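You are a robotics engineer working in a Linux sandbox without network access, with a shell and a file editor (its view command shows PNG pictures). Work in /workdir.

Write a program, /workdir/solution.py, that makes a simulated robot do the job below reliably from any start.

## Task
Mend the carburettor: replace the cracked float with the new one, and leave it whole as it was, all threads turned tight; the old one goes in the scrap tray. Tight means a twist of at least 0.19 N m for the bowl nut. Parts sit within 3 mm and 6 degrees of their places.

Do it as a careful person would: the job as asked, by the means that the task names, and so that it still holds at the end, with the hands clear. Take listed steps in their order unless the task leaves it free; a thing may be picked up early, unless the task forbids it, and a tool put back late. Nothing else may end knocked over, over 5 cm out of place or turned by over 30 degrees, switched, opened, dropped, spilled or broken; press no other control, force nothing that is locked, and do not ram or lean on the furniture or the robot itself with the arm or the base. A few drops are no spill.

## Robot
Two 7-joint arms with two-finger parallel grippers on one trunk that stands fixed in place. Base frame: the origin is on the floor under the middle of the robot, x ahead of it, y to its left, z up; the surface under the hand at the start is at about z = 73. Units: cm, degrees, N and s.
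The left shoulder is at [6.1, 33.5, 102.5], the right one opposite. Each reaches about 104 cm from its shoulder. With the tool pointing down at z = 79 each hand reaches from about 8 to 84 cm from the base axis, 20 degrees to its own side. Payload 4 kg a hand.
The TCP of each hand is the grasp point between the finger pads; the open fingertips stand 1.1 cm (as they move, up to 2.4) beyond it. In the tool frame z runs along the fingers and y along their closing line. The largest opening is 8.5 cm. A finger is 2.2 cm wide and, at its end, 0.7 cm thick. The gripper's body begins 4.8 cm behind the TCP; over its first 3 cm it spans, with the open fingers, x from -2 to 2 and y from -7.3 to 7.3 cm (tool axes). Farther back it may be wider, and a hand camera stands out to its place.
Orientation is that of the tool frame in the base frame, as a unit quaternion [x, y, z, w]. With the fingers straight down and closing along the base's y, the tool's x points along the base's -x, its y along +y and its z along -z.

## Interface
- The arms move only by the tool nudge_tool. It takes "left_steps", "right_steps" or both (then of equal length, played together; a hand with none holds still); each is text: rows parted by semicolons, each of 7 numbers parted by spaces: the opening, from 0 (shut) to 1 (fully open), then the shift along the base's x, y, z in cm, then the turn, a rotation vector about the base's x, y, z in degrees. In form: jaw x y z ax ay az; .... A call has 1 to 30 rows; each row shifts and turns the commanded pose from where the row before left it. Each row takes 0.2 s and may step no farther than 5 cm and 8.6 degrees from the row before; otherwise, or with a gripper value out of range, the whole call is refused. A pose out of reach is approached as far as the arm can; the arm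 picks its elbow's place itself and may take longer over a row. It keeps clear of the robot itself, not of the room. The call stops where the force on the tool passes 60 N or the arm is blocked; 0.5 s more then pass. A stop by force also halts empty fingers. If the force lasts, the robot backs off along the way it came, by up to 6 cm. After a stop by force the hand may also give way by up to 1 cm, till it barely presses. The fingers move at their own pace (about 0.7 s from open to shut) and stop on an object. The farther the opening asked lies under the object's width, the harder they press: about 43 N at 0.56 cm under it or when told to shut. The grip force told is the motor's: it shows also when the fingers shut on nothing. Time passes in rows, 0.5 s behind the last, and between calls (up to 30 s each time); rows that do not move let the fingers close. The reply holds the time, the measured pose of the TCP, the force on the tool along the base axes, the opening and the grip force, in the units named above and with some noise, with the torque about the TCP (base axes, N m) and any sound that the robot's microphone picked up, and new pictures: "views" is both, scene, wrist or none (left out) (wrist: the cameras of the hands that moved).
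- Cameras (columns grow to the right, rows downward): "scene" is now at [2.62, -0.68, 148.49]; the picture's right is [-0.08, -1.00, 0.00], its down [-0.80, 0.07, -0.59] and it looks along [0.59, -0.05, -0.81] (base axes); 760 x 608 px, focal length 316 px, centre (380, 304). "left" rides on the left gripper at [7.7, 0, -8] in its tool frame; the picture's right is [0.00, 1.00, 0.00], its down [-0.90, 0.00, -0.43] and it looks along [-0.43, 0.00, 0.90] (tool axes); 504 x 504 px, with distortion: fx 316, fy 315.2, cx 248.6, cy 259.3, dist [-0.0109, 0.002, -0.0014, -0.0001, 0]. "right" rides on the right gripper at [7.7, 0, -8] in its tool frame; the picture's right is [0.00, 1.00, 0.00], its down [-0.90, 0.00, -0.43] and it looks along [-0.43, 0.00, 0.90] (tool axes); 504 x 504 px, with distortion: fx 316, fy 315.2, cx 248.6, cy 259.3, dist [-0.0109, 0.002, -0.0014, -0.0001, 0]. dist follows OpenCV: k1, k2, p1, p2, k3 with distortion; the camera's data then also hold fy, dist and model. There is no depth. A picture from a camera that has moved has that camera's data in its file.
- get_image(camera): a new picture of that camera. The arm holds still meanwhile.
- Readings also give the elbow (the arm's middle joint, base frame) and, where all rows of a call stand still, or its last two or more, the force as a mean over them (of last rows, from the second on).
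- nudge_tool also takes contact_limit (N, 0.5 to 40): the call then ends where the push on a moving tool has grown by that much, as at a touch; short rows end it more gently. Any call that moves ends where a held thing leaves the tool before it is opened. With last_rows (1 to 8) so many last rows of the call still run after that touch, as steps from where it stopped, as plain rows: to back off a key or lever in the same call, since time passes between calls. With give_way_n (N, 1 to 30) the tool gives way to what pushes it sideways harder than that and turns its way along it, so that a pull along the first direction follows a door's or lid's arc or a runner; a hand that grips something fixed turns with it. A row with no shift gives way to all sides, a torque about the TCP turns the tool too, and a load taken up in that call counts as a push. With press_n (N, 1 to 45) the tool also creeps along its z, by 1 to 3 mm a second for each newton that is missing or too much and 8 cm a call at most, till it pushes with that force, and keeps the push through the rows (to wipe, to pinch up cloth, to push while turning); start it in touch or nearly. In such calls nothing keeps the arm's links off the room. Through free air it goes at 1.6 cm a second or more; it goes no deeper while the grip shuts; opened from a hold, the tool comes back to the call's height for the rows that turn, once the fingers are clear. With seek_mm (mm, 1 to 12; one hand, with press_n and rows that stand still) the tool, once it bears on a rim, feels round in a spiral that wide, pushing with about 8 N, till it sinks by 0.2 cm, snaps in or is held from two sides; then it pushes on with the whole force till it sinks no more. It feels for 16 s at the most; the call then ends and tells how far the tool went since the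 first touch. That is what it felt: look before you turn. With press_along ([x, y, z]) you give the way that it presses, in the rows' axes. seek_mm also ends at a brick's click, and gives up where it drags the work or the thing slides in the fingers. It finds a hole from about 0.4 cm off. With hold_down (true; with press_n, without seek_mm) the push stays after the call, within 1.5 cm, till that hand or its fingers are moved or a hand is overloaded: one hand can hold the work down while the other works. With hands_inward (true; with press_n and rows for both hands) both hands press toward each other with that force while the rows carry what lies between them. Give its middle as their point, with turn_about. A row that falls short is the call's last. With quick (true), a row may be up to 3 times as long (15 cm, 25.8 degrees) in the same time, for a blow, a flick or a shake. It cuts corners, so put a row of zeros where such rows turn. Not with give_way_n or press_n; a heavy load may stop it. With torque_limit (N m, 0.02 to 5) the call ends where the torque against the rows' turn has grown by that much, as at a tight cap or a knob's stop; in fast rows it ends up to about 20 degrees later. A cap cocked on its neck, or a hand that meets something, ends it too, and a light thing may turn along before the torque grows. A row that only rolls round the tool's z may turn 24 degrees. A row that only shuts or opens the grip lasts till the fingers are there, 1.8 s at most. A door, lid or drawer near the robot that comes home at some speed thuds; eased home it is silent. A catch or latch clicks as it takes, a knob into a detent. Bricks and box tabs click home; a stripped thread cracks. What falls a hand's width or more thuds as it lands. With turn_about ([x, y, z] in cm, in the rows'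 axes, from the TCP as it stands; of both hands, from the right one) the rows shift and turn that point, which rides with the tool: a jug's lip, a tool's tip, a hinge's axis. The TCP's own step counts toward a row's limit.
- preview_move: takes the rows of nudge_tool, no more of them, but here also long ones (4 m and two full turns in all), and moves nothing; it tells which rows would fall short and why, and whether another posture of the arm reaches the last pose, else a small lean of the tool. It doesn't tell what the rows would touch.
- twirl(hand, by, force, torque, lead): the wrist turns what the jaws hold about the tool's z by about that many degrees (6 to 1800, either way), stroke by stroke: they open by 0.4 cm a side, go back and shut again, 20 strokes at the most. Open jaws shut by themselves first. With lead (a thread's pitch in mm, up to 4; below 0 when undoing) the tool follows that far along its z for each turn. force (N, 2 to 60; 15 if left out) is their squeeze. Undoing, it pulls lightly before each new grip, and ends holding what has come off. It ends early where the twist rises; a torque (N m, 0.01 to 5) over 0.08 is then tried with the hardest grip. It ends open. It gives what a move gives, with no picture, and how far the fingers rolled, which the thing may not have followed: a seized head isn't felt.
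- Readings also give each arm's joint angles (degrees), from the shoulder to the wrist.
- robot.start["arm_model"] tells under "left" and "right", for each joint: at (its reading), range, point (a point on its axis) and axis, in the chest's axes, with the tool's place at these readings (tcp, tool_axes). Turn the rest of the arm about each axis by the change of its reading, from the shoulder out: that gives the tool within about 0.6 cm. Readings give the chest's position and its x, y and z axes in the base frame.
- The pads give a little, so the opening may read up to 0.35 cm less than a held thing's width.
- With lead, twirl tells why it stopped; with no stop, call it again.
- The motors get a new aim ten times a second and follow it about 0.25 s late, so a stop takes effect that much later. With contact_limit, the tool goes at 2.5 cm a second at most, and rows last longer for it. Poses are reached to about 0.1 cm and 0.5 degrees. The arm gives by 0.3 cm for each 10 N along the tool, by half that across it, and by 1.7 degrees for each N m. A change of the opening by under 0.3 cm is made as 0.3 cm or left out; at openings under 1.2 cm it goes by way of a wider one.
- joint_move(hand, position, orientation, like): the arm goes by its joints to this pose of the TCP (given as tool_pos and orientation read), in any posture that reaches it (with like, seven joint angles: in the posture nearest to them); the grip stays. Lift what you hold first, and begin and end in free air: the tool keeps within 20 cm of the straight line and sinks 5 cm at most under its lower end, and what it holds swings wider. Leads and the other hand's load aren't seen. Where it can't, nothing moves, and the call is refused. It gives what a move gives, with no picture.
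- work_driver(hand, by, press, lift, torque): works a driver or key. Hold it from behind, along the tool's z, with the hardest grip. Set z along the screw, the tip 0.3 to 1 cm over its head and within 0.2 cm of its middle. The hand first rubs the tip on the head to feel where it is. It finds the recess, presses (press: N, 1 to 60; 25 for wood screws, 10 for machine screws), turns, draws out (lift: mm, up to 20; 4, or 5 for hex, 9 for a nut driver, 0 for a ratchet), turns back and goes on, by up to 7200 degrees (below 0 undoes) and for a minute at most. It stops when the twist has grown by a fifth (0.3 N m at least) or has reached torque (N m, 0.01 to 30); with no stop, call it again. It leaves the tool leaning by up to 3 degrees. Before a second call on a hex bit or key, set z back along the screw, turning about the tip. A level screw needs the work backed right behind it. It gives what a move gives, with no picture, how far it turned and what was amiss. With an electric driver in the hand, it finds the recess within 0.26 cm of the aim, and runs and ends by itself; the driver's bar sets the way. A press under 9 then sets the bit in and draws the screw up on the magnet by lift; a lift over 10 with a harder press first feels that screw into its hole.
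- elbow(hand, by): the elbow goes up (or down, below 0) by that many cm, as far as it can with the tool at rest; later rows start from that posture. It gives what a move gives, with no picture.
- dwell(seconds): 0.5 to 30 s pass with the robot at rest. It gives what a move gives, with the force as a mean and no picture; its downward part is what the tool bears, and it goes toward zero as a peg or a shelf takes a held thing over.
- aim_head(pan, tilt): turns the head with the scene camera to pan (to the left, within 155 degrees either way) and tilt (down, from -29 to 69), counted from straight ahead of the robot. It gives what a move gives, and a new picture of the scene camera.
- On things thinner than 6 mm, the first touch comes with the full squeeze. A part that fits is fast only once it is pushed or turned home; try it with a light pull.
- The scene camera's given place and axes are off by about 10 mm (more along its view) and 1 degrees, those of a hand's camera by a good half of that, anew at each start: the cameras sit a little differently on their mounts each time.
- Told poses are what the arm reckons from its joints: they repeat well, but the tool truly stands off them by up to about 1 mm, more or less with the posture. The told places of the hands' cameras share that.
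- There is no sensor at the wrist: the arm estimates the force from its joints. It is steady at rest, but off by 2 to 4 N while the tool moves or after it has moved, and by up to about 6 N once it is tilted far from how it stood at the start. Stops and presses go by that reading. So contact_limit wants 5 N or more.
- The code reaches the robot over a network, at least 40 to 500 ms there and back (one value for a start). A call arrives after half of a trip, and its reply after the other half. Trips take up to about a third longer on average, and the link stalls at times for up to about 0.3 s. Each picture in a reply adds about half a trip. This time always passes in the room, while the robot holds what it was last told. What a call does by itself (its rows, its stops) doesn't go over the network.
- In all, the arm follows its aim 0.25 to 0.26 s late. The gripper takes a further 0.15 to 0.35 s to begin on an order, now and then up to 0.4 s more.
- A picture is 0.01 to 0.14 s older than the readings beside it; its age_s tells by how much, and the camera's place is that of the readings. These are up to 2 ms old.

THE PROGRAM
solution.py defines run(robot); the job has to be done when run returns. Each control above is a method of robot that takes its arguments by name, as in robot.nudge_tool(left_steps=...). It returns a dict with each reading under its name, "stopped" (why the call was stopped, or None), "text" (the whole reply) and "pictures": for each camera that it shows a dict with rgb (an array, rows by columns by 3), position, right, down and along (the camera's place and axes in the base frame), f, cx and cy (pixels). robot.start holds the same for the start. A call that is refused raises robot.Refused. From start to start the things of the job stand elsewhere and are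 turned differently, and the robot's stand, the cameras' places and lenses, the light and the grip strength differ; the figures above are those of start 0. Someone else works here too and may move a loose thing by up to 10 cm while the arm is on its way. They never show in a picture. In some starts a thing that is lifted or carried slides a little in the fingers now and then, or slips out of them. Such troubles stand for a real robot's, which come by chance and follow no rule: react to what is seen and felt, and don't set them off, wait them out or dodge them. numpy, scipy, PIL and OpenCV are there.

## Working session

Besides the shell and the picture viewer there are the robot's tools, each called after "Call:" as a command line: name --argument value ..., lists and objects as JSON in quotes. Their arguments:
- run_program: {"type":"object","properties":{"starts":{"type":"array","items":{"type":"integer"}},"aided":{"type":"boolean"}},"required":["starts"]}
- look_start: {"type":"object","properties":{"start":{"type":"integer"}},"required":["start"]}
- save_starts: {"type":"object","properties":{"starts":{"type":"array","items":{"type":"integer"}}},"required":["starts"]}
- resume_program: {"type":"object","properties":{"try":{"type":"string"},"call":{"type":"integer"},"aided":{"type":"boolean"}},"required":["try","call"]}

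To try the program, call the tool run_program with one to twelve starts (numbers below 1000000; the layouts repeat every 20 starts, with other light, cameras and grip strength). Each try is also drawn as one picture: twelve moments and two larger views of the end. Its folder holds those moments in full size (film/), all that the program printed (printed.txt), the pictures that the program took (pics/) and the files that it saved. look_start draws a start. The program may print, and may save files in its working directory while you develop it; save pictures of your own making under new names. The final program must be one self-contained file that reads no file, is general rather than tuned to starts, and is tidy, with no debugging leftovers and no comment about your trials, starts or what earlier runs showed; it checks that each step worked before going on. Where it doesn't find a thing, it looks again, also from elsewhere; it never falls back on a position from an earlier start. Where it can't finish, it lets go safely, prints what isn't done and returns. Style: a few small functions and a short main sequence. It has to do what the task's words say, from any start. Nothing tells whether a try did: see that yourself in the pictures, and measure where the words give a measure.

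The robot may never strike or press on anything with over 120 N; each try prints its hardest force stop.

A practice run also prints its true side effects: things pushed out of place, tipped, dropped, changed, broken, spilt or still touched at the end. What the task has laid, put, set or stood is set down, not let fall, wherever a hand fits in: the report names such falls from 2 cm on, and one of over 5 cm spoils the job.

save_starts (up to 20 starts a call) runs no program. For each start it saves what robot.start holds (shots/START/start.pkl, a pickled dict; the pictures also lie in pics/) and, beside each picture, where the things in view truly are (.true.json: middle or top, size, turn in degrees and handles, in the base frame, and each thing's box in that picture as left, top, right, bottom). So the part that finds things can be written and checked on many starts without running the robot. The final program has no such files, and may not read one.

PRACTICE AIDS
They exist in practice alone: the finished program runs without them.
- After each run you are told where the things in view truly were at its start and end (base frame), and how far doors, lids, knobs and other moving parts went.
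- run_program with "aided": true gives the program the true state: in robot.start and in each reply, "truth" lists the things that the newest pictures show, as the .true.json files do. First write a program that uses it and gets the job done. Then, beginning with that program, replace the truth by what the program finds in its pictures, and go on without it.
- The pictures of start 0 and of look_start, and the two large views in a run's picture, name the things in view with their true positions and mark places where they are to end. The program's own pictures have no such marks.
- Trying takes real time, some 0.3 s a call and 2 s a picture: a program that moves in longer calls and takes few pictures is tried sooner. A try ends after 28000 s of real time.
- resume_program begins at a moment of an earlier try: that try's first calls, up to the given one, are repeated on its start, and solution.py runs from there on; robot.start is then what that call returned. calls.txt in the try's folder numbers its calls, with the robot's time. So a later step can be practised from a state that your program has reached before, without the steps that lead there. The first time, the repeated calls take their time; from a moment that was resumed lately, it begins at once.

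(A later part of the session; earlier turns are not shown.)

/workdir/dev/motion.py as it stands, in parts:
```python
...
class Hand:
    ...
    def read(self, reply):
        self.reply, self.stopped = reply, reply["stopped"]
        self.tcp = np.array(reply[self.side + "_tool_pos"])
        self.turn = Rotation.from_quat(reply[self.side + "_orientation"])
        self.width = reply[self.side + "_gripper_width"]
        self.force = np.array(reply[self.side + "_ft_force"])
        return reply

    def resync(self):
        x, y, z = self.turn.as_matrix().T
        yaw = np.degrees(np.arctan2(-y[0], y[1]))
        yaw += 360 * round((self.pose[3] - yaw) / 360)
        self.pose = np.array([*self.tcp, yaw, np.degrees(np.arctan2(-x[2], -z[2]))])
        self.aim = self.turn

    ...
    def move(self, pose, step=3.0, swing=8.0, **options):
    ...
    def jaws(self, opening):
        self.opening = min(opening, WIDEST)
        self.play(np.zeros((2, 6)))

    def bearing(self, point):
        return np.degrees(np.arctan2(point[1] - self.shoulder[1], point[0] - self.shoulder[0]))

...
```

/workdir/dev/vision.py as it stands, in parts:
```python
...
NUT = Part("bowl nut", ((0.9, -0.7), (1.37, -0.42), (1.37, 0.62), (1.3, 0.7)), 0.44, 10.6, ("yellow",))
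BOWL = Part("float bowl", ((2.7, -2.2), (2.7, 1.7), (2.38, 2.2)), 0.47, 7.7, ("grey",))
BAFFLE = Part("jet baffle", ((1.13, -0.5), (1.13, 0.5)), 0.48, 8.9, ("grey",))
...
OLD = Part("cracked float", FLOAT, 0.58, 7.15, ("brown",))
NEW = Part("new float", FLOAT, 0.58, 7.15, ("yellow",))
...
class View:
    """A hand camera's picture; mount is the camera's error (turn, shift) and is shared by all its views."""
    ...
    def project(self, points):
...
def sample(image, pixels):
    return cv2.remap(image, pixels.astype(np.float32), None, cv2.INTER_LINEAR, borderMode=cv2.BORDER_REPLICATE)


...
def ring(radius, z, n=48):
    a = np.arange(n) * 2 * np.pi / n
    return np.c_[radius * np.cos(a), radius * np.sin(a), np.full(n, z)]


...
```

Call:
run_program --starts '[1,3,4,5,6,7,8,9]' --aided true

```text
start 1: the program ran to its end; ended at 656 s after 270 calls; force stops 0; side effects: none; picture: runs/019_start1/film.png
truly, at the start (base frame, cm): new float middle [64.8, -5.3, 74.0], turned 72.0 degrees; float bowl middle [59.2, 5.0, 80.7], turned -90.0 degrees; bowl nut middle [59.2, 5.0, 83.6], turned -90.0 degrees; scrap tray top [71.2, 17.0, 73.4], turned -90.0 degrees; variator boss middle [56.7, -16.0, 74.9], turned -90.0 degrees; plate slide middle [62.2, -15.8, 73.8], turned -90.0 degrees; plate slide middle [66.7, -15.8, 73.8], turned -90.0 degrees; flange nut middle [57.9, 31.0, 74.8], turned -90.0 degrees; plate slide middle [71.2, -15.8, 73.8], turned -90.0 degrees; stem seal middle [57.9, 35.5, 74.8], turned -90.0 degrees; outer valve spring middle [63.6, 35.0, 75.9], turned -90.0 degrees; spring seat middle [57.9, 40.3, 75.2], turned -90.0 degrees; inner valve spring middle [63.6, 40.3, 75.9], turned -90.0 degrees; rocker carrier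 middle [69.5, 33.2, 75.1], turned -90.0 degrees; roller weight middle [56.7, -40.0, 74.7], turned -90.0 degrees; scrap tray middle [71.2, 17.0, 74.2], turned -90.0 degrees
truly, at the end (base frame, cm): float bowl middle [59.3, 5.1, 80.7], turned -87.0 degrees; bowl nut middle [59.2, 5.0, 83.6], turned -16.0 degrees; cracked float middle [71.2, 17.1, 74.4], turned -76.0 degrees; scrap tray top [71.2, 17.0, 73.4], turned -90.0 degrees; scrap tray middle [71.2, 17.0, 74.2], turned -90.0 degrees; variator boss middle [56.7, -16.0, 74.9], turned -90.0 degrees; plate slide middle [62.2, -15.8, 73.8], turned -90.0 degrees; plate slide middle [66.7, -15.8, 73.8], turned -90.0 degrees; plate slide middle [71.2, -15.8, 73.8], turned -90.0 degrees; flange nut middle [57.9, 31.0, 74.8], turned -90.0 degrees; leaflet middle [90.9, 7.1, 86.3], turned -86.0 degrees; outer valve spring middle [63.6, 35.0, 75.9], turned -90.0 degrees; rocker carrier middle [69.5, 33.2, 75.1], turned -90.0 degrees; stem seal middle [57.9, 35.5, 74.8], turned -90.0 degrees; roller weight middle [56.7, -44.5, 74.7], turned -90.0 degrees; roller weight middle [56.7, -49.0, 74.7], turned -90.0 degrees
SLIP bowl nut rise at [-0.03 -0.17 14.34] dt 2.4
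   landed [ 0.   0.  11.2] tilt 0
  seek [0.  0.  0.1] stopped in row 2 (left hand): it sank and bears again, or is held from two sides; the commanded pose is now the measured one
  press 84.99/8 84.98/15 84.88/25 84.88/36 84.87/46 84.89/7 pull 0.0 -2.6 81.9
  seek [0.1 0.1 0. ] None
  seek [0.  0.  0.6] stopped in row 2 (left hand): it sank and bears again, or is held from two sides; the commanded pose is now the measured one
twirl 85.84 84.0 -171.0 ; twirl 85.61 83.8 -170.0 ; twirl 85.34 83.6 -16.0 the twist at the wri; t 655.6

start 3: the program ran to its end; ended at 620 s after 288 calls; force stops 0; side effects: none; picture: runs/019_start3/film.png
truly, at the start (base frame, cm): new float middle [73.7, -7.5, 74.0], turned 100.0 degrees; float bowl middle [59.2, -5.0, 80.7], turned -90.0 degrees; bowl nut middle [59.2, -5.0, 83.6], turned -90.0 degrees; scrap tray top [71.2, 7.0, 73.4], turned -90.0 degrees; variator boss middle [56.7, -26.0, 74.9], turned -90.0 degrees; plate slide middle [62.2, -25.8, 73.8], turned -90.0 degrees; plate slide middle [66.7, -25.8, 73.8], turned -90.0 degrees; flange nut middle [57.9, 21.0, 74.8], turned -90.0 degrees; stem seal middle [57.9, 25.5, 74.8], turned -90.0 degrees; plate slide middle [71.2, -25.8, 73.8], turned -90.0 degrees; spring seat middle [57.9, 30.3, 75.2], turned -90.0 degrees; outer valve spring middle [63.6, 25.0, 75.9], turned -90.0 degrees; roller weight middle [56.7, -50.0, 74.7], turned -90.0 degrees; inner valve spring middle [63.6, 30.3, 75.9], turned -90.0 degrees; roller weight middle [61.7, -50.0, 74.7], turned -90.0 degrees; rocker carrier middle [69.5, 23.2, 75.1], turned -90.0 degrees
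truly, at the end (base frame, cm): float bowl middle [59.1, -5.0, 80.7], turned -163.0 degrees; bowl nut middle [59.2, -5.0, 83.6], turned -20.0 degrees; cracked float middle [71.6, 7.2, 74.4], turned -86.0 degrees; scrap tray top [71.2, 7.0, 73.4], turned -90.0 degrees; scrap tray middle [71.2, 7.0, 74.2], turned -90.0 degrees; variator boss middle [56.7, -26.0, 74.9], turned -90.0 degrees; plate slide middle [62.2, -25.8, 73.8], turned -90.0 degrees; plate slide middle [66.7, -25.8, 73.8], turned -90.0 degrees; plate slide middle [71.2, -25.8, 73.8], turned -90.0 degrees; leaflet middle [90.8, -4.1, 86.3], turned -96.0 degrees; flange nut middle [57.9, 21.0, 74.8], turned -90.0 degrees; outer valve spring middle [63.6, 25.0, 75.9], turned -90.0 degrees; rocker carrier middle [69.5, 23.2, 75.1], turned -90.0 degrees; stem seal middle [57.9, 25.5, 74.8], turned -90.0 degrees; spring seat middle [57.9, 52.7, 75.2], turned -90.0 degrees; inner valve spring middle [63.6, 30.3, 75.9], turned -90.0 degrees
  seek [0.  0.  0.1] None
  press 84.94/8 84.93/15 84.92/26 84.90/36 84.78/44 84.80/7 pull 0.0 -2.4 81.9
SLIP float bowl rise at [-13.86   1.    13.84] dt 2.5
   landed [-13.9   1.1   2.2] tilt 0
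SLIP float bowl carry at [-11.06   0.89  16.05] dt 3.8
   landed [-13.6   1.2   2.2] tilt 0
slide float bowl [ 0.12  0.04 -0.1 ] 0
  seek [0.  0.  0.6] stopped in row 2 (right hand): it sank and bears again, or is held from two sides; the commanded pose is now the measured one
twirl 85.84 83.9 143.0 ; twirl 85.64 83.7 140.0 ; twirl 85.58 83.6 -20.0 the twist at the wri; t 620.4

start 4: the program ran to its end; ended at 563 s after 251 calls; force stops 0; side effects: none; picture: runs/019_start4/film.png
truly, at the start (base frame, cm): new float middle [68.9, -13.4, 74.0], turned -104.0 degrees; float bowl middle [54.2, -10.0, 80.7], turned -90.0 degrees; bowl nut middle [54.2, -10.0, 83.6], turned -90.0 degrees; scrap tray top [66.2, 2.0, 73.4], turned -90.0 degrees; flange nut middle [52.9, 16.0, 74.8], turned -90.0 degrees; stem seal middle [52.9, 20.5, 74.8], turned -90.0 degrees; spring seat middle [52.9, 25.3, 75.2], turned -90.0 degrees; outer valve spring middle [58.6, 20.0, 75.9], turned -90.0 degrees; variator boss middle [51.7, -31.0, 74.9], turned -90.0 degrees; inner valve spring middle [58.6, 25.3, 75.9], turned -90.0 degrees; rocker carrier middle [64.5, 18.2, 75.1], turned -90.0 degrees; plate slide middle [57.2, -30.8, 73.8], turned -90.0 degrees; lapped cylinder head middle [59.0, 36.6, 80.6], turned -90.0 degrees; spring retainer middle [64.7, 25.7, 74.8], turned -90.0 degrees
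truly, at the end (base frame, cm): new float middle [54.3, -10.0, 80.1], turned -97.0 degrees; float bowl middle [54.2, -9.9, 80.7], turned -91.0 degrees; bowl nut middle [54.2, -10.0, 83.6], turned -23.0 degrees; cracked float middle [66.2, 2.0, 74.4], turned -86.0 degrees; scrap tray top [66.2, 2.0, 73.4], turned -90.0 degrees; scrap tray middle [66.2, 2.0, 74.2], turned -90.0 degrees; variator boss middle [51.7, -31.0, 74.9], turned -90.0 degrees; plate slide middle [57.2, -30.8, 73.8], turned -90.0 degrees; plate slide middle [61.7, -30.8, 73.8], turned -90.0 degrees; leaflet middle [84.8, -8.5, 86.3], turned -85.0 degrees; plate slide middle [66.2, -30.8, 73.8], turned -90.0 degrees; flange nut middle [52.9, 16.0, 74.8], turned -90.0 degrees; outer valve spring middle [58.6, 20.0, 75.9], turned -90.0 degrees; rocker carrier middle [64.5, 18.2, 75.1], turned -90.0 degrees; spring seat middle [52.9, 47.7, 75.2], turned -90.0 degrees; stem seal middle [52.9, 20.5, 74.8], turned -90.0 degrees
slide new float [0.07 0.07 0.12] 0
  seek [0.  0.1 0.1] stopped in row 2 (right hand): it sank and bears again, or is held from two sides; the commanded pose is now the measured one
  press 84.93/8 84.92/15 84.83/26 84.83/34 84.82/44 84.85/8 pull 0.0 -2.7 81.9
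  seek [0.  0.1 0. ] stopped in row 2 (right hand): it sank and bears again, or is held from two sides; the commanded pose is now the measured one
  seek [0.  0.  0.6] stopped in row 2 (right hand): it sank and bears again, or is held from two sides; the commanded pose is now the measured one
twirl 85.81 83.9 122.0 ; twirl 85.62 83.7 119.0 ; twirl 85.54 83.6 -23.0 the twist at the wri; t 563.1

start 5: the program ran to its end; ended at 484 s after 287 calls; force stops 1, the hardest at 89 N; side effects: none; picture: runs/019_start5/film.png
truly, at the start (base frame, cm): new float middle [43.6, 3.0, 74.0], turned -165.0 degrees; float bowl middle [59.2, 5.0, 80.7], turned -90.0 degrees; bowl nut middle [59.2, 5.0, 83.6], turned -90.0 degrees; scrap tray top [71.2, 17.0, 73.4], turned -90.0 degrees; variator boss middle [56.7, -16.0, 74.9], turned -90.0 degrees; plate slide middle [62.2, -15.9, 73.8], turned -90.0 degrees; flange nut middle [57.9, 31.0, 74.8], turned -90.0 degrees; plate slide middle [66.7, -15.9, 73.8], turned -90.0 degrees; stem seal middle [57.9, 35.5, 74.8], turned -90.0 degrees; roller weight middle [56.7, -40.0, 74.7], turned -90.0 degrees; spring seat middle [57.9, 40.3, 75.2], turned -90.0 degrees; plate slide middle [71.2, -15.9, 73.8], turned -90.0 degrees; outer valve spring middle [63.6, 35.0, 75.9], turned -90.0 degrees; roller weight middle [61.7, -40.0, 74.7], turned -90.0 degrees; inner valve spring middle [63.6, 40.3, 75.9], turned -90.0 degrees; roller weight middle [56.7, -44.5, 74.7], turned -90.0 degrees
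truly, at the end (base frame, cm): new float middle [43.3, 2.9, 74.0], turned -172.0 degrees; float bowl middle [59.2, 5.0, 84.6], turned -145.0 degrees; bowl nut middle [54.3, 3.4, 73.8], turned 4.0 degrees; cracked float middle [71.3, 17.0, 74.4], turned -76.0 degrees; scrap tray top [71.2, 17.0, 73.4], turned -90.0 degrees; scrap tray middle [71.2, 17.0, 74.2], turned -90.0 degrees; variator boss middle [56.7, -16.0, 74.9], turned -90.0 degrees; plate slide middle [62.2, -15.9, 73.8], turned -90.0 degrees; plate slide middle [66.7, -15.9, 73.8], turned -90.0 degrees; plate slide middle [71.2, -15.9, 73.8], turned -90.0 degrees; flange nut middle [57.9, 31.0, 74.8], turned -90.0 degrees; leaflet middle [93.5, 6.1, 86.3], turned -90.0 degrees; outer valve spring middle [63.6, 35.0, 75.9], turned -90.0 degrees; stem seal middle [57.9, 35.5, 74.8], turned -90.0 degrees; roller weight middle [56.7, -44.5, 74.7], turned -90.0 degrees; roller weight middle [56.7, -49.0, 74.7], turned -90.0 degrees
moved before hover new float
slide new float [-13.02   9.39  12.41] 0
  rests new float -6.150000000000006 [-15.9   -2.1   -6.15] 0
SLIP jet baffle grip at [-15.5    8.68   2.42] dt 0.0
   landed [-12.9   8.9   0.5] tilt 0
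  seek [0.  0.  0.1] stopped in row 2 (left hand): it sank and bears again, or is held from two sides; the commanded pose is now the measured one
  press 84.95/8 84.85/15 84.84/25 84.84/35 84.83/44 84.85/7 pull 0.0 -2.7 81.9
slide float bowl [-0.41  0.03  0.55] 179
  seek [0.  0.  3.9] stopped in row 2 (left hand): it sank and bears again, or is held from two sides; the commanded pose is now the measured one
  rests float bowl 5.5 [0.  0.  3.9] 180
SLIP bowl nut lift at [-12.97  -7.12   4.1 ] dt 1.6
   landed [-13.   -7.2   0.7] tilt 0
slide bowl nut [ 0.01 -0.    0.04] 5
  seek [-4.6 -1.7 -0.1] stopped in row 2 (left hand): it sank and bears again, or is held from two sides; the commanded pose is now the measured one
  rests bowl nut 3.3000000000000114 [ -4.9  -1.6 -10.4] 5
twirl 89.21 73.8 4.0 the jaws are shut, a; t 483.7

start 6: the program ran to its end; ended at 251 s after 122 calls; force stops 0; side effects: none; picture: runs/019_start6/film.png
truly, at the start (base frame, cm): new float middle [45.7, -10.7, 74.0], turned -58.0 degrees; float bowl middle [59.2, -5.0, 80.7], turned -90.0 degrees; bowl nut middle [59.2, -5.0, 83.6], turned -90.0 degrees; scrap tray top [71.2, 7.0, 73.4], turned -90.0 degrees; flange nut middle [57.9, 21.0, 74.8], turned -90.0 degrees; stem seal middle [57.9, 25.5, 74.8], turned -90.0 degrees; spring seat middle [57.9, 30.3, 75.2], turned -90.0 degrees; outer valve spring middle [63.6, 25.0, 75.9], turned -90.0 degrees; variator boss middle [56.7, -26.0, 74.9], turned -90.0 degrees; inner valve spring middle [63.6, 30.3, 75.9], turned -90.0 degrees; plate slide middle [62.2, -25.8, 73.8], turned -90.0 degrees; rocker carrier middle [69.5, 23.2, 75.1], turned -90.0 degrees; lapped cylinder head middle [64.0, 41.6, 80.6],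 turned -90.0 degrees; spring retainer middle [69.7, 30.7, 74.8], turned -90.0 degrees; plate slide middle [66.7, -25.8, 73.8], turned -90.0 degrees
truly, at the end (base frame, cm): new float middle [45.7, -10.7, 74.0], turned -58.0 degrees; float bowl middle [59.3, -4.9, 80.7], turned -90.0 degrees; bowl nut middle [59.2, -5.0, 83.7], turned 59.0 degrees; scrap tray top [71.2, 7.0, 73.4], turned -90.0 degrees; scrap tray middle [71.2, 7.0, 74.2], turned -90.0 degrees; flange nut middle [57.9, 21.0, 74.8], turned -90.0 degrees; stem seal middle [57.9, 25.5, 74.8], turned -90.0 degrees; outer valve spring middle [63.6, 25.0, 75.9], turned -90.0 degrees; rocker carrier middle [69.5, 23.2, 75.1], turned -90.0 degrees; variator boss middle [56.7, -26.0, 74.9], turned -90.0 degrees; spring seat middle [57.9, 30.3, 75.2], turned -90.0 degrees; leaflet middle [87.3, -4.8, 86.3], turned -89.0 degrees; inner valve spring middle [63.6, 30.3, 75.9], turned -90.0 degrees; plate slide middle [62.2, -25.8, 73.8], turned -90.0 degrees; plate slide middle [66.7, -25.8, 73.8], turned -90.0 degrees; spring retainer middle [69.7, 30.7, 74.8], turned -90.0 degrees
SLIP bowl nut grip at [-1.44  2.01 12.25] dt 0.0
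   landed [ 0.   0.  10.7] tilt 0
SLIP bowl nut carry at [-7.36 -4.03 14.7 ] dt 4.3
   landed [ 0.   0.  10.7] tilt 0
SLIP bowl nut carry at [-7.38 -3.97 14.71] dt 4.3
   landed [ 0.   0.  10.7] tilt 0
SLIP bowl nut carry at [-8.4  -4.51 14.7 ] dt 4.4
   landed [ 0.   0.  10.7] tilt 0
FAIL too many
t 251.2

start 7: the program ran to its end; ended at 337 s after 212 calls; force stops 1, the hardest at 60 N; side effects: none; picture: runs/019_start7/film.png
truly, at the start (base frame, cm): new float middle [42.9, -4.8, 74.0], turned -89.0 degrees; float bowl middle [59.2, -5.0, 80.7], turned -90.0 degrees; bowl nut middle [59.2, -5.0, 83.6], turned -90.0 degrees; scrap tray top [64.5, -14.8, 73.4], turned -150.0 degrees; flange nut middle [57.9, 21.0, 74.8], turned -90.0 degrees; stem seal middle [57.9, 25.5, 74.8], turned -90.0 degrees; outer valve spring middle [63.6, 25.0, 75.9], turned -90.0 degrees; spring seat middle [57.9, 30.3, 75.2], turned -90.0 degrees; inner valve spring middle [63.6, 30.3, 75.9], turned -90.0 degrees; rocker carrier middle [69.5, 23.2, 75.1], turned -90.0 degrees; variator boss middle [56.7, -26.0, 74.9], turned -90.0 degrees; spring retainer middle [69.7, 30.7, 74.8], turned -90.0 degrees; plate slide middle [62.2, -25.8, 73.8], turned -90.0 degrees; lapped cylinder head middle [64.0, 41.6, 80.6], turned -90.0 degrees
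truly, at the end (base frame, cm): new float middle [42.8, -4.5, 74.0], turned -89.0 degrees; float bowl middle [60.2, 6.4, 75.7], turned -27.0 degrees; jet baffle middle [46.2, 4.0, 73.5], turned -73.0 degrees; bowl nut middle [46.1, -11.9, 73.7], turned -17.0 degrees; cracked float middle [64.5, -14.7, 74.4], turned -101.0 degrees; scrap tray top [64.5, -14.8, 73.4], turned -150.0 degrees; flange nut middle [57.9, 21.0, 74.8], turned -90.0 degrees; stem seal middle [57.9, 25.5, 74.8], turned -90.0 degrees; outer valve spring middle [63.6, 25.0, 75.9], turned -90.0 degrees; spring seat middle [57.9, 30.3, 75.2], turned -90.0 degrees; scrap tray middle [64.5, -14.8, 74.2], turned -150.0 degrees; inner valve spring middle [63.6, 30.3, 75.9], turned -90.0 degrees; rocker carrier middle [69.5, 23.2, 75.1], turned -90.0 degrees; lapped cylinder head middle [64.0, 41.6, 80.6], turned -90.0 degrees
slide new float [-14.36  -7.91  12.45] 0
  rests new float -6.150000000000006 [-16.4    0.5   -6.15] 0
SLIP jet baffle grip at [-16.73   9.45   2.41] dt 0.0
   landed [-13.    9.    0.5] tilt 0
SLIP jet baffle grip at [-16.72   9.52   2.41] dt 0.0
   landed [-13.    9.    0.5] tilt 0
SLIP jet baffle grip at [-16.69   9.47   2.48] dt 0.0
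   landed [-13.    9.    0.5] tilt 0
SLIP jet baffle grip at [-16.68   9.51   2.41] dt 0.0
   landed [-13.    9.    0.5] tilt 0
FAIL too many
t 336.6

start 8: the program ran to its end; ended at 640 s after 281 calls; force stops 0; side effects: none; picture: runs/019_start8/film.png
truly, at the start (base frame, cm): new float middle [54.3, -6.7, 74.0], turned 131.0 degrees; float bowl middle [54.2, 5.0, 80.7], turned -90.0 degrees; bowl nut middle [54.2, 5.0, 83.6], turned -90.0 degrees; scrap tray top [66.2, 17.0, 73.4], turned -90.0 degrees; variator boss middle [51.7, -16.0, 74.9], turned -90.0 degrees; flange nut middle [52.9, 31.0, 74.8], turned -90.0 degrees; plate slide middle [57.2, -15.9, 73.8], turned -90.0 degrees; stem seal middle [52.9, 35.5, 74.8], turned -90.0 degrees; outer valve spring middle [58.6, 35.0, 75.9], turned -90.0 degrees; plate slide middle [61.7, -15.9, 73.8], turned -90.0 degrees; spring seat middle [52.9, 40.3, 75.2], turned -90.0 degrees; plate slide middle [66.2, -15.9, 73.8], turned -90.0 degrees; inner valve spring middle [58.6, 40.3, 75.9], turned -90.0 degrees; rocker carrier middle [64.5, 33.2, 75.1], turned -90.0 degrees; scrap tray middle [66.2, 17.0, 74.2], turned -90.0 degrees; spring retainer middle [64.7, 40.7, 74.8], turned -90.0 degrees
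truly, at the end (base frame, cm): float bowl middle [54.3, 5.0, 80.7], turned -89.0 degrees; jet baffle middle [50.3, 7.6, 73.9], turned -136.0 degrees; bowl nut middle [54.2, 5.0, 83.6], turned -19.0 degrees; cracked float middle [66.3, 17.1, 74.4], turned -75.0 degrees; scrap tray top [66.2, 17.0, 73.4], turned -90.0 degrees; scrap tray middle [66.2, 17.0, 74.2], turned -90.0 degrees; variator boss middle [51.7, -16.0, 74.9], turned -90.0 degrees; plate slide middle [57.2, -15.9, 73.8], turned -90.0 degrees; plate slide middle [61.7, -15.9, 73.8], turned -90.0 degrees; leaflet middle [83.6, 6.8, 86.3], turned -92.0 degrees; plate slide middle [66.2, -15.9, 73.8], turned -90.0 degrees; flange nut middle [52.9, 31.0, 74.8], turned -90.0 degrees; outer valve spring middle [58.6, 35.0, 75.9], turned -90.0 degrees; roller weight middle [51.7, -44.5, 74.7], turned -90.0 degrees; roller weight middle [51.7, -49.0, 74.7], turned -90.0 degrees; rocker carrier middle [64.5, 33.2, 75.1], turned -90.0 degrees
slide bowl nut [-0.  -0.   0.2] 0
moved before hover new float
slide new float [-0.06  0.04  0.15] 0
  seek [ 0.   -0.1   0.05] stopped in row 2 (left hand): it sank and bears again, or is held from two sides; the commanded pose is now the measured one
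SLIP jet baffle carry at [-2.01  1.4  14.96] dt 4.9
   landed [-3.9  2.6  0.9] tilt 159
slide jet baffle [-5.94 -1.59 10.35] 159
  press 83.58/8 83.58/15 83.58/25 83.59/36 83.59/44 83.59/7 pull 0.0 -3.5 73.9
  rests jet baffle -8.0 [-3.9  2.6 -8. ] 159
slide bowl nut [-0.04 -0.05  0.21] 1
  seek [0.  0.  0.6] stopped in row 2 (left hand): it sank and bears again, or is held from two sides; the commanded pose is now the measured one
twirl 85.87 83.9 176.0 ; twirl 85.7 83.8 -179.0 ; twirl 85.6 83.6 -19.0 the twist at the wri; t 639.6

start 9: the program ran to its end; ended at 272 s after 126 calls; force stops 0; side effects: none; picture: runs/019_start9/film.png
truly, at the start (base frame, cm): new float middle [69.2, -6.8, 74.0], turned 25.0 degrees; float bowl middle [59.2, -5.0, 80.7], turned -90.0 degrees; bowl nut middle [59.2, -5.0, 83.6], turned -90.0 degrees; scrap tray top [71.2, 7.0, 73.4], turned -90.0 degrees; variator boss middle [56.7, -26.0, 74.9], turned -90.0 degrees; flange nut middle [57.9, 21.0, 74.8], turned -90.0 degrees; stem seal middle [57.9, 25.5, 74.8], turned -90.0 degrees; spring seat middle [57.9, 30.3, 75.2], turned -90.0 degrees; plate slide middle [62.2, -25.8, 73.8], turned -90.0 degrees; outer valve spring middle [63.6, 25.0, 75.9], turned -90.0 degrees; inner valve spring middle [63.6, 30.3, 75.9], turned -90.0 degrees; plate slide middle [66.7, -25.8, 73.8], turned -90.0 degrees; rocker carrier middle [69.5, 23.2, 75.1], turned -90.0 degrees; lapped cylinder head middle [64.0, 41.6, 80.6], turned -90.0 degrees; plate slide middle [71.2, -25.8, 73.8], turned -90.0 degrees
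truly, at the end (base frame, cm): new float middle [69.2, -6.8, 74.0], turned 25.0 degrees; float bowl middle [59.2, -5.1, 80.7], turned -91.0 degrees; bowl nut middle [59.2, -5.0, 83.7], turned -63.0 degrees; scrap tray top [71.2, 7.0, 73.4], turned -90.0 degrees; flange nut middle [57.9, 21.0, 74.8], turned -90.0 degrees; scrap tray middle [71.2, 7.0, 74.2], turned -90.0 degrees; stem seal middle [57.9, 25.5, 74.8], turned -90.0 degrees; outer valve spring middle [63.6, 25.0, 75.9], turned -90.0 degrees; rocker carrier middle [69.5, 23.2, 75.1], turned -90.0 degrees; spring seat middle [57.9, 30.3, 75.2], turned -90.0 degrees; variator boss middle [56.7, -26.0, 74.9], turned -90.0 degrees; inner valve spring middle [63.6, 30.3, 75.9], turned -90.0 degrees; plate slide middle [62.2, -25.8, 73.8], turned -90.0 degrees; plate slide middle [66.7, -25.8, 73.8], turned -90.0 degrees; spring retainer middle [69.7, 30.7, 74.8], turned -90.0 degrees; roller weight middle [56.7, -50.0, 74.7], turned -90.0 degrees
SLIP bowl nut carry at [-6.64 -1.6  14.05] dt 4.6
   landed [ 0.   0.  10.7] tilt 0
SLIP bowl nut carry at [-7.9  -4.18 14.74] dt 4.6
   landed [ 0.   0.  10.7] tilt 0
SLIP bowl nut carry at [-10.38  -5.63  14.73] dt 5.0
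   landed [ 0.   0.  10.7] tilt 0
SLIP bowl nut carry at [-9.95 -5.33 14.68] dt 5.1
   landed [ 0.   0.  10.7] tilt 0
FAIL too many
t 271.6
```

```bash
cd /workdir; head -30 runs/019_start9/calls.txt | cut -c1-220; head -12 runs/019_start6/calls.txt | cut -c1-220; ls runs/019_start9 runs/019_start9/pics | head -30
```

```text
1 4.2 s nudge_tool
2 8.5 s nudge_tool
3 8.9 s get_image
4 10.2 s nudge_tool
5 15.3 s nudge_tool
6 18.0 s nudge_tool
7 18.4 s get_image
8 20.7 s nudge_tool
9 24.1 s nudge_tool
10 26.0 s nudge_tool
11 30.7 s nudge_tool
12 33.5 s nudge_tool
13 38.9 s nudge_tool
14 41.0 s nudge_tool
15 45.7 s nudge_tool
16 48.2 s nudge_tool
17 53.0 s nudge_tool
18 55.1 s nudge_tool
19 59.8 s nudge_tool
20 62.4 s nudge_tool
21 67.7 s nudge_tool
22 69.8 s nudge_tool
23 74.5 s nudge_tool
24 76.7 s nudge_tool
25 81.5 s nudge_tool
26 83.8 s nudge_tool
27 88.6 s nudge_tool
28 91.3 s nudge_tool
29 96.7 s nudge_tool
30 98.8 s nudge_tool
1 4.7 s nudge_tool
2 7.2 s nudge_tool
3 7.6 s get_image
4 8.7 s nudge_tool
5 13.7 s nudge_tool
6 16.4 s nudge_tool
7 16.8 s get_image
8 18.9 s nudge_tool
9 22.2 s nudge_tool
10 24.0 s nudge_tool
11 28.7 s nudge_tool
12 31.3 s nudge_tool
runs/019_start9:
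calls.txt
film
film.png
log.pkl
pics
printed.txt
solution.py

runs/019_start9/pics:
000_left.json
000_left.png
000_right.json
000_right.png
000_scene.json
000_scene.png
004_scene.json
004_scene.png
009_left.json
009_left.png
073_left.json
073_left.png
079_left.json
079_left.png
082_left.json
082_left.png
091_left.json
091_left.png
095_left.json
095_left.png
```

View /workdir/runs/019_start9/film.png

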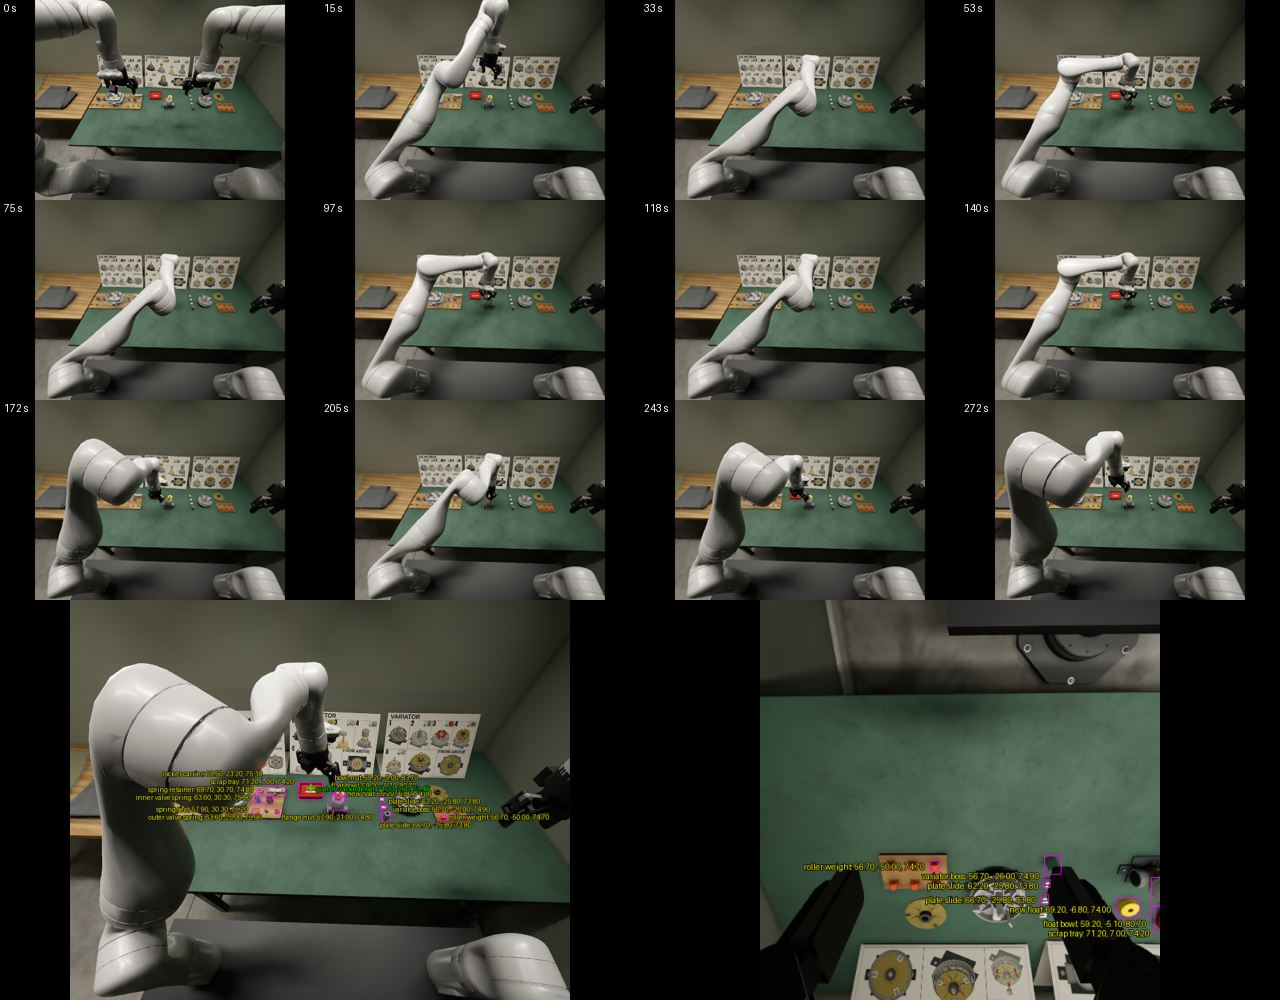

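```bash
cd /workdir; cat > dev/e1.py <<'EOF'

np.set_printoptions(precision=2,suppress=True,linewidth=200)
def run(robot):
    ax=np.array([t['centre'][:2] for t in robot.start['truth'] if t['name']=='bowl nut'][0])
    def nut():
        t=[t for t in robot.get_image(camera=h.side)['truth'] if t['name']=='bowl nut'][0]; return t['centre'][2],t['yaw']
    def yaw(): y=h.turn.as_matrix()[:,1]; return round(np.degrees(np.arctan2(-y[0],y[1])))
    L,R=Hand(robot,'left'),Hand(robot,'right')
    for h in (L,R): h.move([32,h.sign*45,108,h.pose[3],0])
    h=L; az=h.bearing(ax); Y=az+180*h.sign
    h.move([*ax,108,Y,0]); h.move([*ax,85.5,Y,0])
    def st(tag): print(tag,round(h.pose[3]),yaw(),h.tcp-[*ax,85.5],h.width,np.round(h.reply['left_joint angles']),nut(),h.stopped, 'short' in h.reply['text'])
    st('start')
    for k in range(2):
        z=85.5+.072*k; h.jaws(3.9); h.move([*ax,z,az+160*h.sign-130,0],swing=18); st('back'); h.jaws(0); h.move([*ax,z+.07,az+160*h.sign+130,0],swing=18); st('undo')
    print(h.reply['text'][:300])
    h.jaws(3.9); h.move([*ax,85.6,az+160,0],swing=18)
    for k in range(3):
        h.read(robot.twirl(hand='left',by=-1080,force=40,lead=-1)); h.resync(); st('twirl'); print(h.reply['text'][-40:].split('\n'))
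        if h.stopped: break
EOF
cat dev/motion.py dev/e1.py > solution.py
```

```text
(no output)
```

Call:
run_program --starts '[9]' --aided true

```text
start 9: the program crashed; ended at 42 s after 16 calls; force stops 0; side effects: none; picture: runs/020_start9/film.png
truly, at the start (base frame, cm): new float middle [69.2, -6.8, 74.0], turned 25.0 degrees; float bowl middle [59.2, -5.0, 80.7], turned -90.0 degrees; bowl nut middle [59.2, -5.0, 83.6], turned -90.0 degrees; scrap tray top [71.2, 7.0, 73.4], turned -90.0 degrees; variator boss middle [56.7, -26.0, 74.9], turned -90.0 degrees; flange nut middle [57.9, 21.0, 74.8], turned -90.0 degrees; stem seal middle [57.9, 25.5, 74.8], turned -90.0 degrees; spring seat middle [57.9, 30.3, 75.2], turned -90.0 degrees; plate slide middle [62.2, -25.8, 73.8], turned -90.0 degrees; outer valve spring middle [63.6, 25.0, 75.9], turned -90.0 degrees; inner valve spring middle [63.6, 30.3, 75.9], turned -90.0 degrees; plate slide middle [66.7, -25.8, 73.8], turned -90.0 degrees; rocker carrier middle [69.5, 23.2, 75.1], turned -90.0 degrees; lapped cylinder head middle [64.0, 41.6, 80.6], turned -90.0 degrees; plate slide middle [71.2, -25.8, 73.8], turned -90.0 degrees
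truly, at the end (base frame, cm): new float middle [69.2, -6.8, 74.0], turned 25.0 degrees; float bowl middle [59.2, -5.0, 80.7], turned -90.0 degrees; bowl nut middle [59.2, -5.0, 83.6], turned 21.0 degrees; scrap tray top [71.2, 7.0, 73.4], turned -90.0 degrees; scrap tray middle [71.2, 7.0, 74.2], turned -90.0 degrees; flange nut middle [57.9, 21.0, 74.8], turned -90.0 degrees; plate slide middle [62.2, -25.8, 73.8], turned -90.0 degrees; variator boss middle [56.7, -26.0, 74.9], turned -90.0 degrees; plate slide middle [66.7, -25.8, 73.8], turned -90.0 degrees; plate slide middle [71.2, -25.8, 73.8], turned -90.0 degrees; rocker carrier middle [69.5, 23.2, 75.1], turned -90.0 degrees; outer valve spring middle [63.6, 25.0, 75.9], turned -90.0 degrees; leaflet middle [92.0, -3.0, 86.3], turned -93.0 degrees; inner valve spring middle [63.6, 30.3, 75.9], turned -90.0 degrees; spring seat middle [57.9, 30.3, 75.2], turned -90.0 degrees; spring retainer middle [69.7, 30.7, 74.8], turned -90.0 degrees
start 144 140 [-0.76  1.56  0.03] 8.51 [ 26.  56. -22.  54.  19.  72.  -4.] (83.6, -90.0) None False
back -6 -8 [2.59 2.28 0.18] 3.91 [ 14.  68. -64.  52.  61.  83. 128.] (83.6, -90.0) None False
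undo 254 -111 [-2.15  1.63  0.04] 0.0 [ 58.  64.  62.  58. -53.  85. -77.] (83.6, -84.0) None False
back -8 -8 [2.37 3.12 0.29] 3.96 [ 14.  67. -61.  53.  58.  82. 129.] (83.6, 19.0) stopped in row 15 (left hand): the arm was blocked (hand on something outside); the commanded pose is now the measured one False
Traceback (most recent call last):
  File "solution.py", line 99, in run
    z=85.5+.072*k; h.jaws(3.9); h.move([*ax,z,az+160*h.sign-130,0],swing=18); st('back'); h.jaws(0); h.move([*ax,z+.07,az+160*h.sign+130,0],swing=18); st('undo')
                                                                                                     ~~~~~~^^^^^^^^^^^^^^^^^^^^^^^^^^^^^^^^^^^^^^^^^^
  File "solution.py", line 59, in move
    self.play(rows, **options)
    ~~~~~~~~~^^^^^^^^^^^^^^^^^
  File "solution.py", line 46, in play
    return self.read(self.robot.nudge_tool(**{self.side + "_steps": text}, **options))
                     ~~~~~~~~~~~~~~~~~~~~~^^^^^^^^^^^^^^^^^^^^^^^^^^^^^^^^^^^^^^^^^^^
Refused: row 1 steps farther than a row can; nothing moved
```

```bash
cd /workdir; cat > dev/t2.py <<'EOF'
exec(open('dev/motion.py').read()); exec(open('dev/vision.py').read())
import pickle,glob,json,collections
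np.set_printoptions(precision=2,suppress=True,linewidth=200)
PARTS={p.name:p for p in (NUT,BOWL,BAFFLE,OLD,NEW)}
S=collections.defaultdict(list)
for d in sorted(glob.glob('runs/019*')):
    log=pickle.load(open(d+'/log.pkl','rb')); meds=[]
    for l in log:
        v=View(l['pic'],np.zeros(6)); med=np.median(v.image[:330].reshape(-1,3),0)
        if not l['tag'].startswith(('look','hover')): continue
        meds.append(med)
        for t in l['truth']:
            if t['name'] in PARTS and t['name'] in l['tag'] and t['tilt']<3:
                p=PARTS[t['name']]; px=v.project(np.array(t['centre'])+ring(p.outline[1][0]*.72,p.outline[-1][1],24))
                c=sample(v.image,px[None])[0]; S[t['name'],l['tag'][:4],t['centre'][2]>78].append(np.median(c,0)-med)
    meds=np.array(meds); print(d[-6:],log[-1]['side'],meds.mean(0),meds.std(0))
for k in sorted(S): a=np.array(S[k]); print(k,len(a),a.min(0),np.median(a,0),a.max(0))
for s in range(20):
    T={t['name']:np.array(t['centre']) for f in glob.glob(f'shots/{s}/pics/*.true.json') for t in (lambda j:j['things'] if isinstance(j,dict) else j)(json.load(open(f))) if 'centre' in t}
    print(s,*[T.get(n,np.zeros(3))[:2] for n in ('bowl nut','new float','scrap tray')],[[round(np.hypot(T[n][0]-6.1,T[n][1]-y)) for n in ('bowl nut','new float','scrap tray') if n in T] for y in (33.5,-33.5)])
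EOF
python3 dev/t2.py
```

```text
start1 left [-0.33 -0.15  1.54] [0.01 0.01 0.03]
start3 right [-0.16 -0.23  1.67] [0.01 0.01 0.02]
start4 right [-0.16 -0.25  1.66] [0.06 0.   0.03]
start5 left [-0.24 -0.2   1.56] [0.07 0.02 0.04]
start6 left [-0.24 -0.2   1.6 ] [0.01 0.   0.01]
start7 right [-0.24 -0.23  1.61] [0.01 0.01 0.03]
start8 left [-0.18 -0.31  1.57] [0.01 0.01 0.05]
start9 left [-0.25 -0.2   1.56] [0.01 0.01 0.02]
('bowl nut', 'hove', False) 6 [ 0.18 -0.97 -0.33] [ 0.48 -0.73 -0.1 ] [ 0.5  -0.18  0.18]
('bowl nut', 'hove', True) 15 [ 0.31 -0.94 -0.23] [ 0.46 -0.72  0.04] [ 0.52 -0.21  0.1 ]
('bowl nut', 'look', False) 7 [ 0.07 -0.04 -0.03] [0.2  0.03 0.25] [0.26 0.22 0.34]
('bowl nut', 'look', True) 24 [ 0.15 -0.16  0.25] [0.26 0.03 0.32] [0.31 0.18 0.35]
('cracked float', 'hove', True) 6 [ 0.54 -0.32 -0.37] [ 0.65 -0.23 -0.32] [ 0.67 -0.09 -0.1 ]
('cracked float', 'look', True) 6 [ 0.38 -0.05 -0.09] [ 0.44 -0.02  0.02] [0.48 0.04 0.07]
('float bowl', 'hove', False) 6 [0.23 0.12 0.03] [0.24 0.13 0.03] [0.31 0.18 0.17]
('float bowl', 'hove', True) 6 [0.23 0.13 0.03] [0.26 0.13 0.08] [0.31 0.17 0.19]
('float bowl', 'look', False) 8 [0.16 0.13 0.02] [0.2  0.18 0.25] [0.29 0.19 0.27]
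('float bowl', 'look', True) 6 [0.2  0.14 0.19] [0.22 0.16 0.24] [0.3  0.18 0.3 ]
('jet baffle', 'hove', False) 10 [ 0.09 -0.02 -0.16] [0.26 0.04 0.04] [0.31 0.1  0.22]
('jet baffle', 'hove', True) 6 [ 0.26 -0.05 -0.15] [ 0.29 -0.01 -0.06] [0.44 0.08 0.17]
('jet baffle', 'look', False) 15 [-0.   -0.02 -0.03] [0.15 0.03 0.03] [0.24 0.2  0.24]
('jet baffle', 'look', True) 6 [ 0.2  -0.03 -0.03] [0.3  0.07 0.18] [0.45 0.14 0.27]
('new float', 'hove', False) 8 [ 0.12 -1.57 -0.19] [ 0.28 -0.46 -0.07] [0.5  0.11 0.11]
('new float', 'look', False) 8 [ 0.11 -0.41 -0.08] [ 0.25 -0.34  0.14] [0.33 0.17 0.29]
0 [59.2 -5. ] [70.4 -9.2] [71.2  7. ] [[66, 77, 70], [60, 69, 77]]
1 [59.2  5. ] [64.8 -5.3] [71.2 17. ] [[60, 70, 67], [66, 65, 82]]
2 [ 59.2 -10. ] [ 69.5 -10.7] [0. 0.] [[69, 77], [58, 67]]
3 [59.2 -5. ] [73.7 -7.5] [0. 0.] [[66, 79], [60, 72]]
4 [ 54.2 -10. ] [ 68.9 -13.4] [0. 0.] [[65, 78], [54, 66]]
5 [59.2  5. ] [43.6  3. ] [0. 0.] [[60, 48], [66, 52]]
6 [59.2 -5. ] [ 45.7 -10.7] [0. 0.] [[66, 59], [60, 46]]
7 [59.2 -5. ] [42.9 -4.8] [0. 0.] [[66, 53], [60, 47]]
8 [54.2  5. ] [54.3 -6.7] [66.2 17. ] [[56, 63, 62], [62, 55, 79]]
9 [59.2 -5. ] [69.2 -6.8] [0. 0.] [[66, 75], [60, 69]]
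10 [64.2  5. ] [78.   2.6] [76.2 17. ] [[65, 78, 72], [70, 80, 86]]
11 [64.2  5. ] [60.9 17.8] [0. 0.] [[65, 57], [70, 75]]
12 [54.2 -5. ] [ 59.  -15.8] [ 44.7 -15.4] [[62, 72, 62], [56, 56, 43]]
13 [ 54.2 -10. ] [ 35.6 -10.4] [66.2  2. ] [[65, 53, 68], [54, 37, 70]]
14 [59.2  5. ] [54.8 -6.3] [0. 0.] [[60, 63], [66, 56]]
15 [54.2  0. ] [ 45.1 -15.6] [66.2 12. ] [[59, 63, 64], [59, 43, 75]]
16 [59.2 10. ] [72.6  6.6] [0. 0.] [[58, 72], [69, 78]]
17 [59.2  0. ] [40.6 -9.1] [0. 0.] [[63, 55], [63, 42]]
18 [ 59.2 -10. ] [ 73.5 -13.9] [0. 0.] [[69, 82], [58, 70]]
19 [59.2  5. ] [48.4 -2.6] [0. 0.] [[60, 56], [66, 52]]
```

```bash
cd /workdir; cat > dev/t3.py <<'EOF'
exec(open('dev/motion.py').read()); exec(open('dev/vision.py').read())
import pickle,glob
tiles=[]
for d in ['019_start1','019_start3','019_start8']:
    log=pickle.load(open('runs/'+d+'/log.pkl','rb'))
    for l in log:
        if l['tag'].startswith(('look','hover')):
            for t in l['truth']:
                if t['name'] in l['tag'] and 'centre' in t and 'tray' not in l['tag']:
                    v=View(l['pic'],np.zeros(6)); x,y=v.project(np.array([t['centre']]))[0]
                    tiles.append(cv2.getRectSubPix(l['pic']['rgb'],(150,150),(float(x),float(y))))
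cols=12; tiles+= [tiles[0]*0]*(-len(tiles)%cols)
cv2.imwrite('/tmp/m.png',np.vstack([np.hstack(tiles[i:i+cols]) for i in range(0,len(tiles),cols)])[...,::-1])
EOF
python3 dev/t3.py
```

```text
(no output)
```

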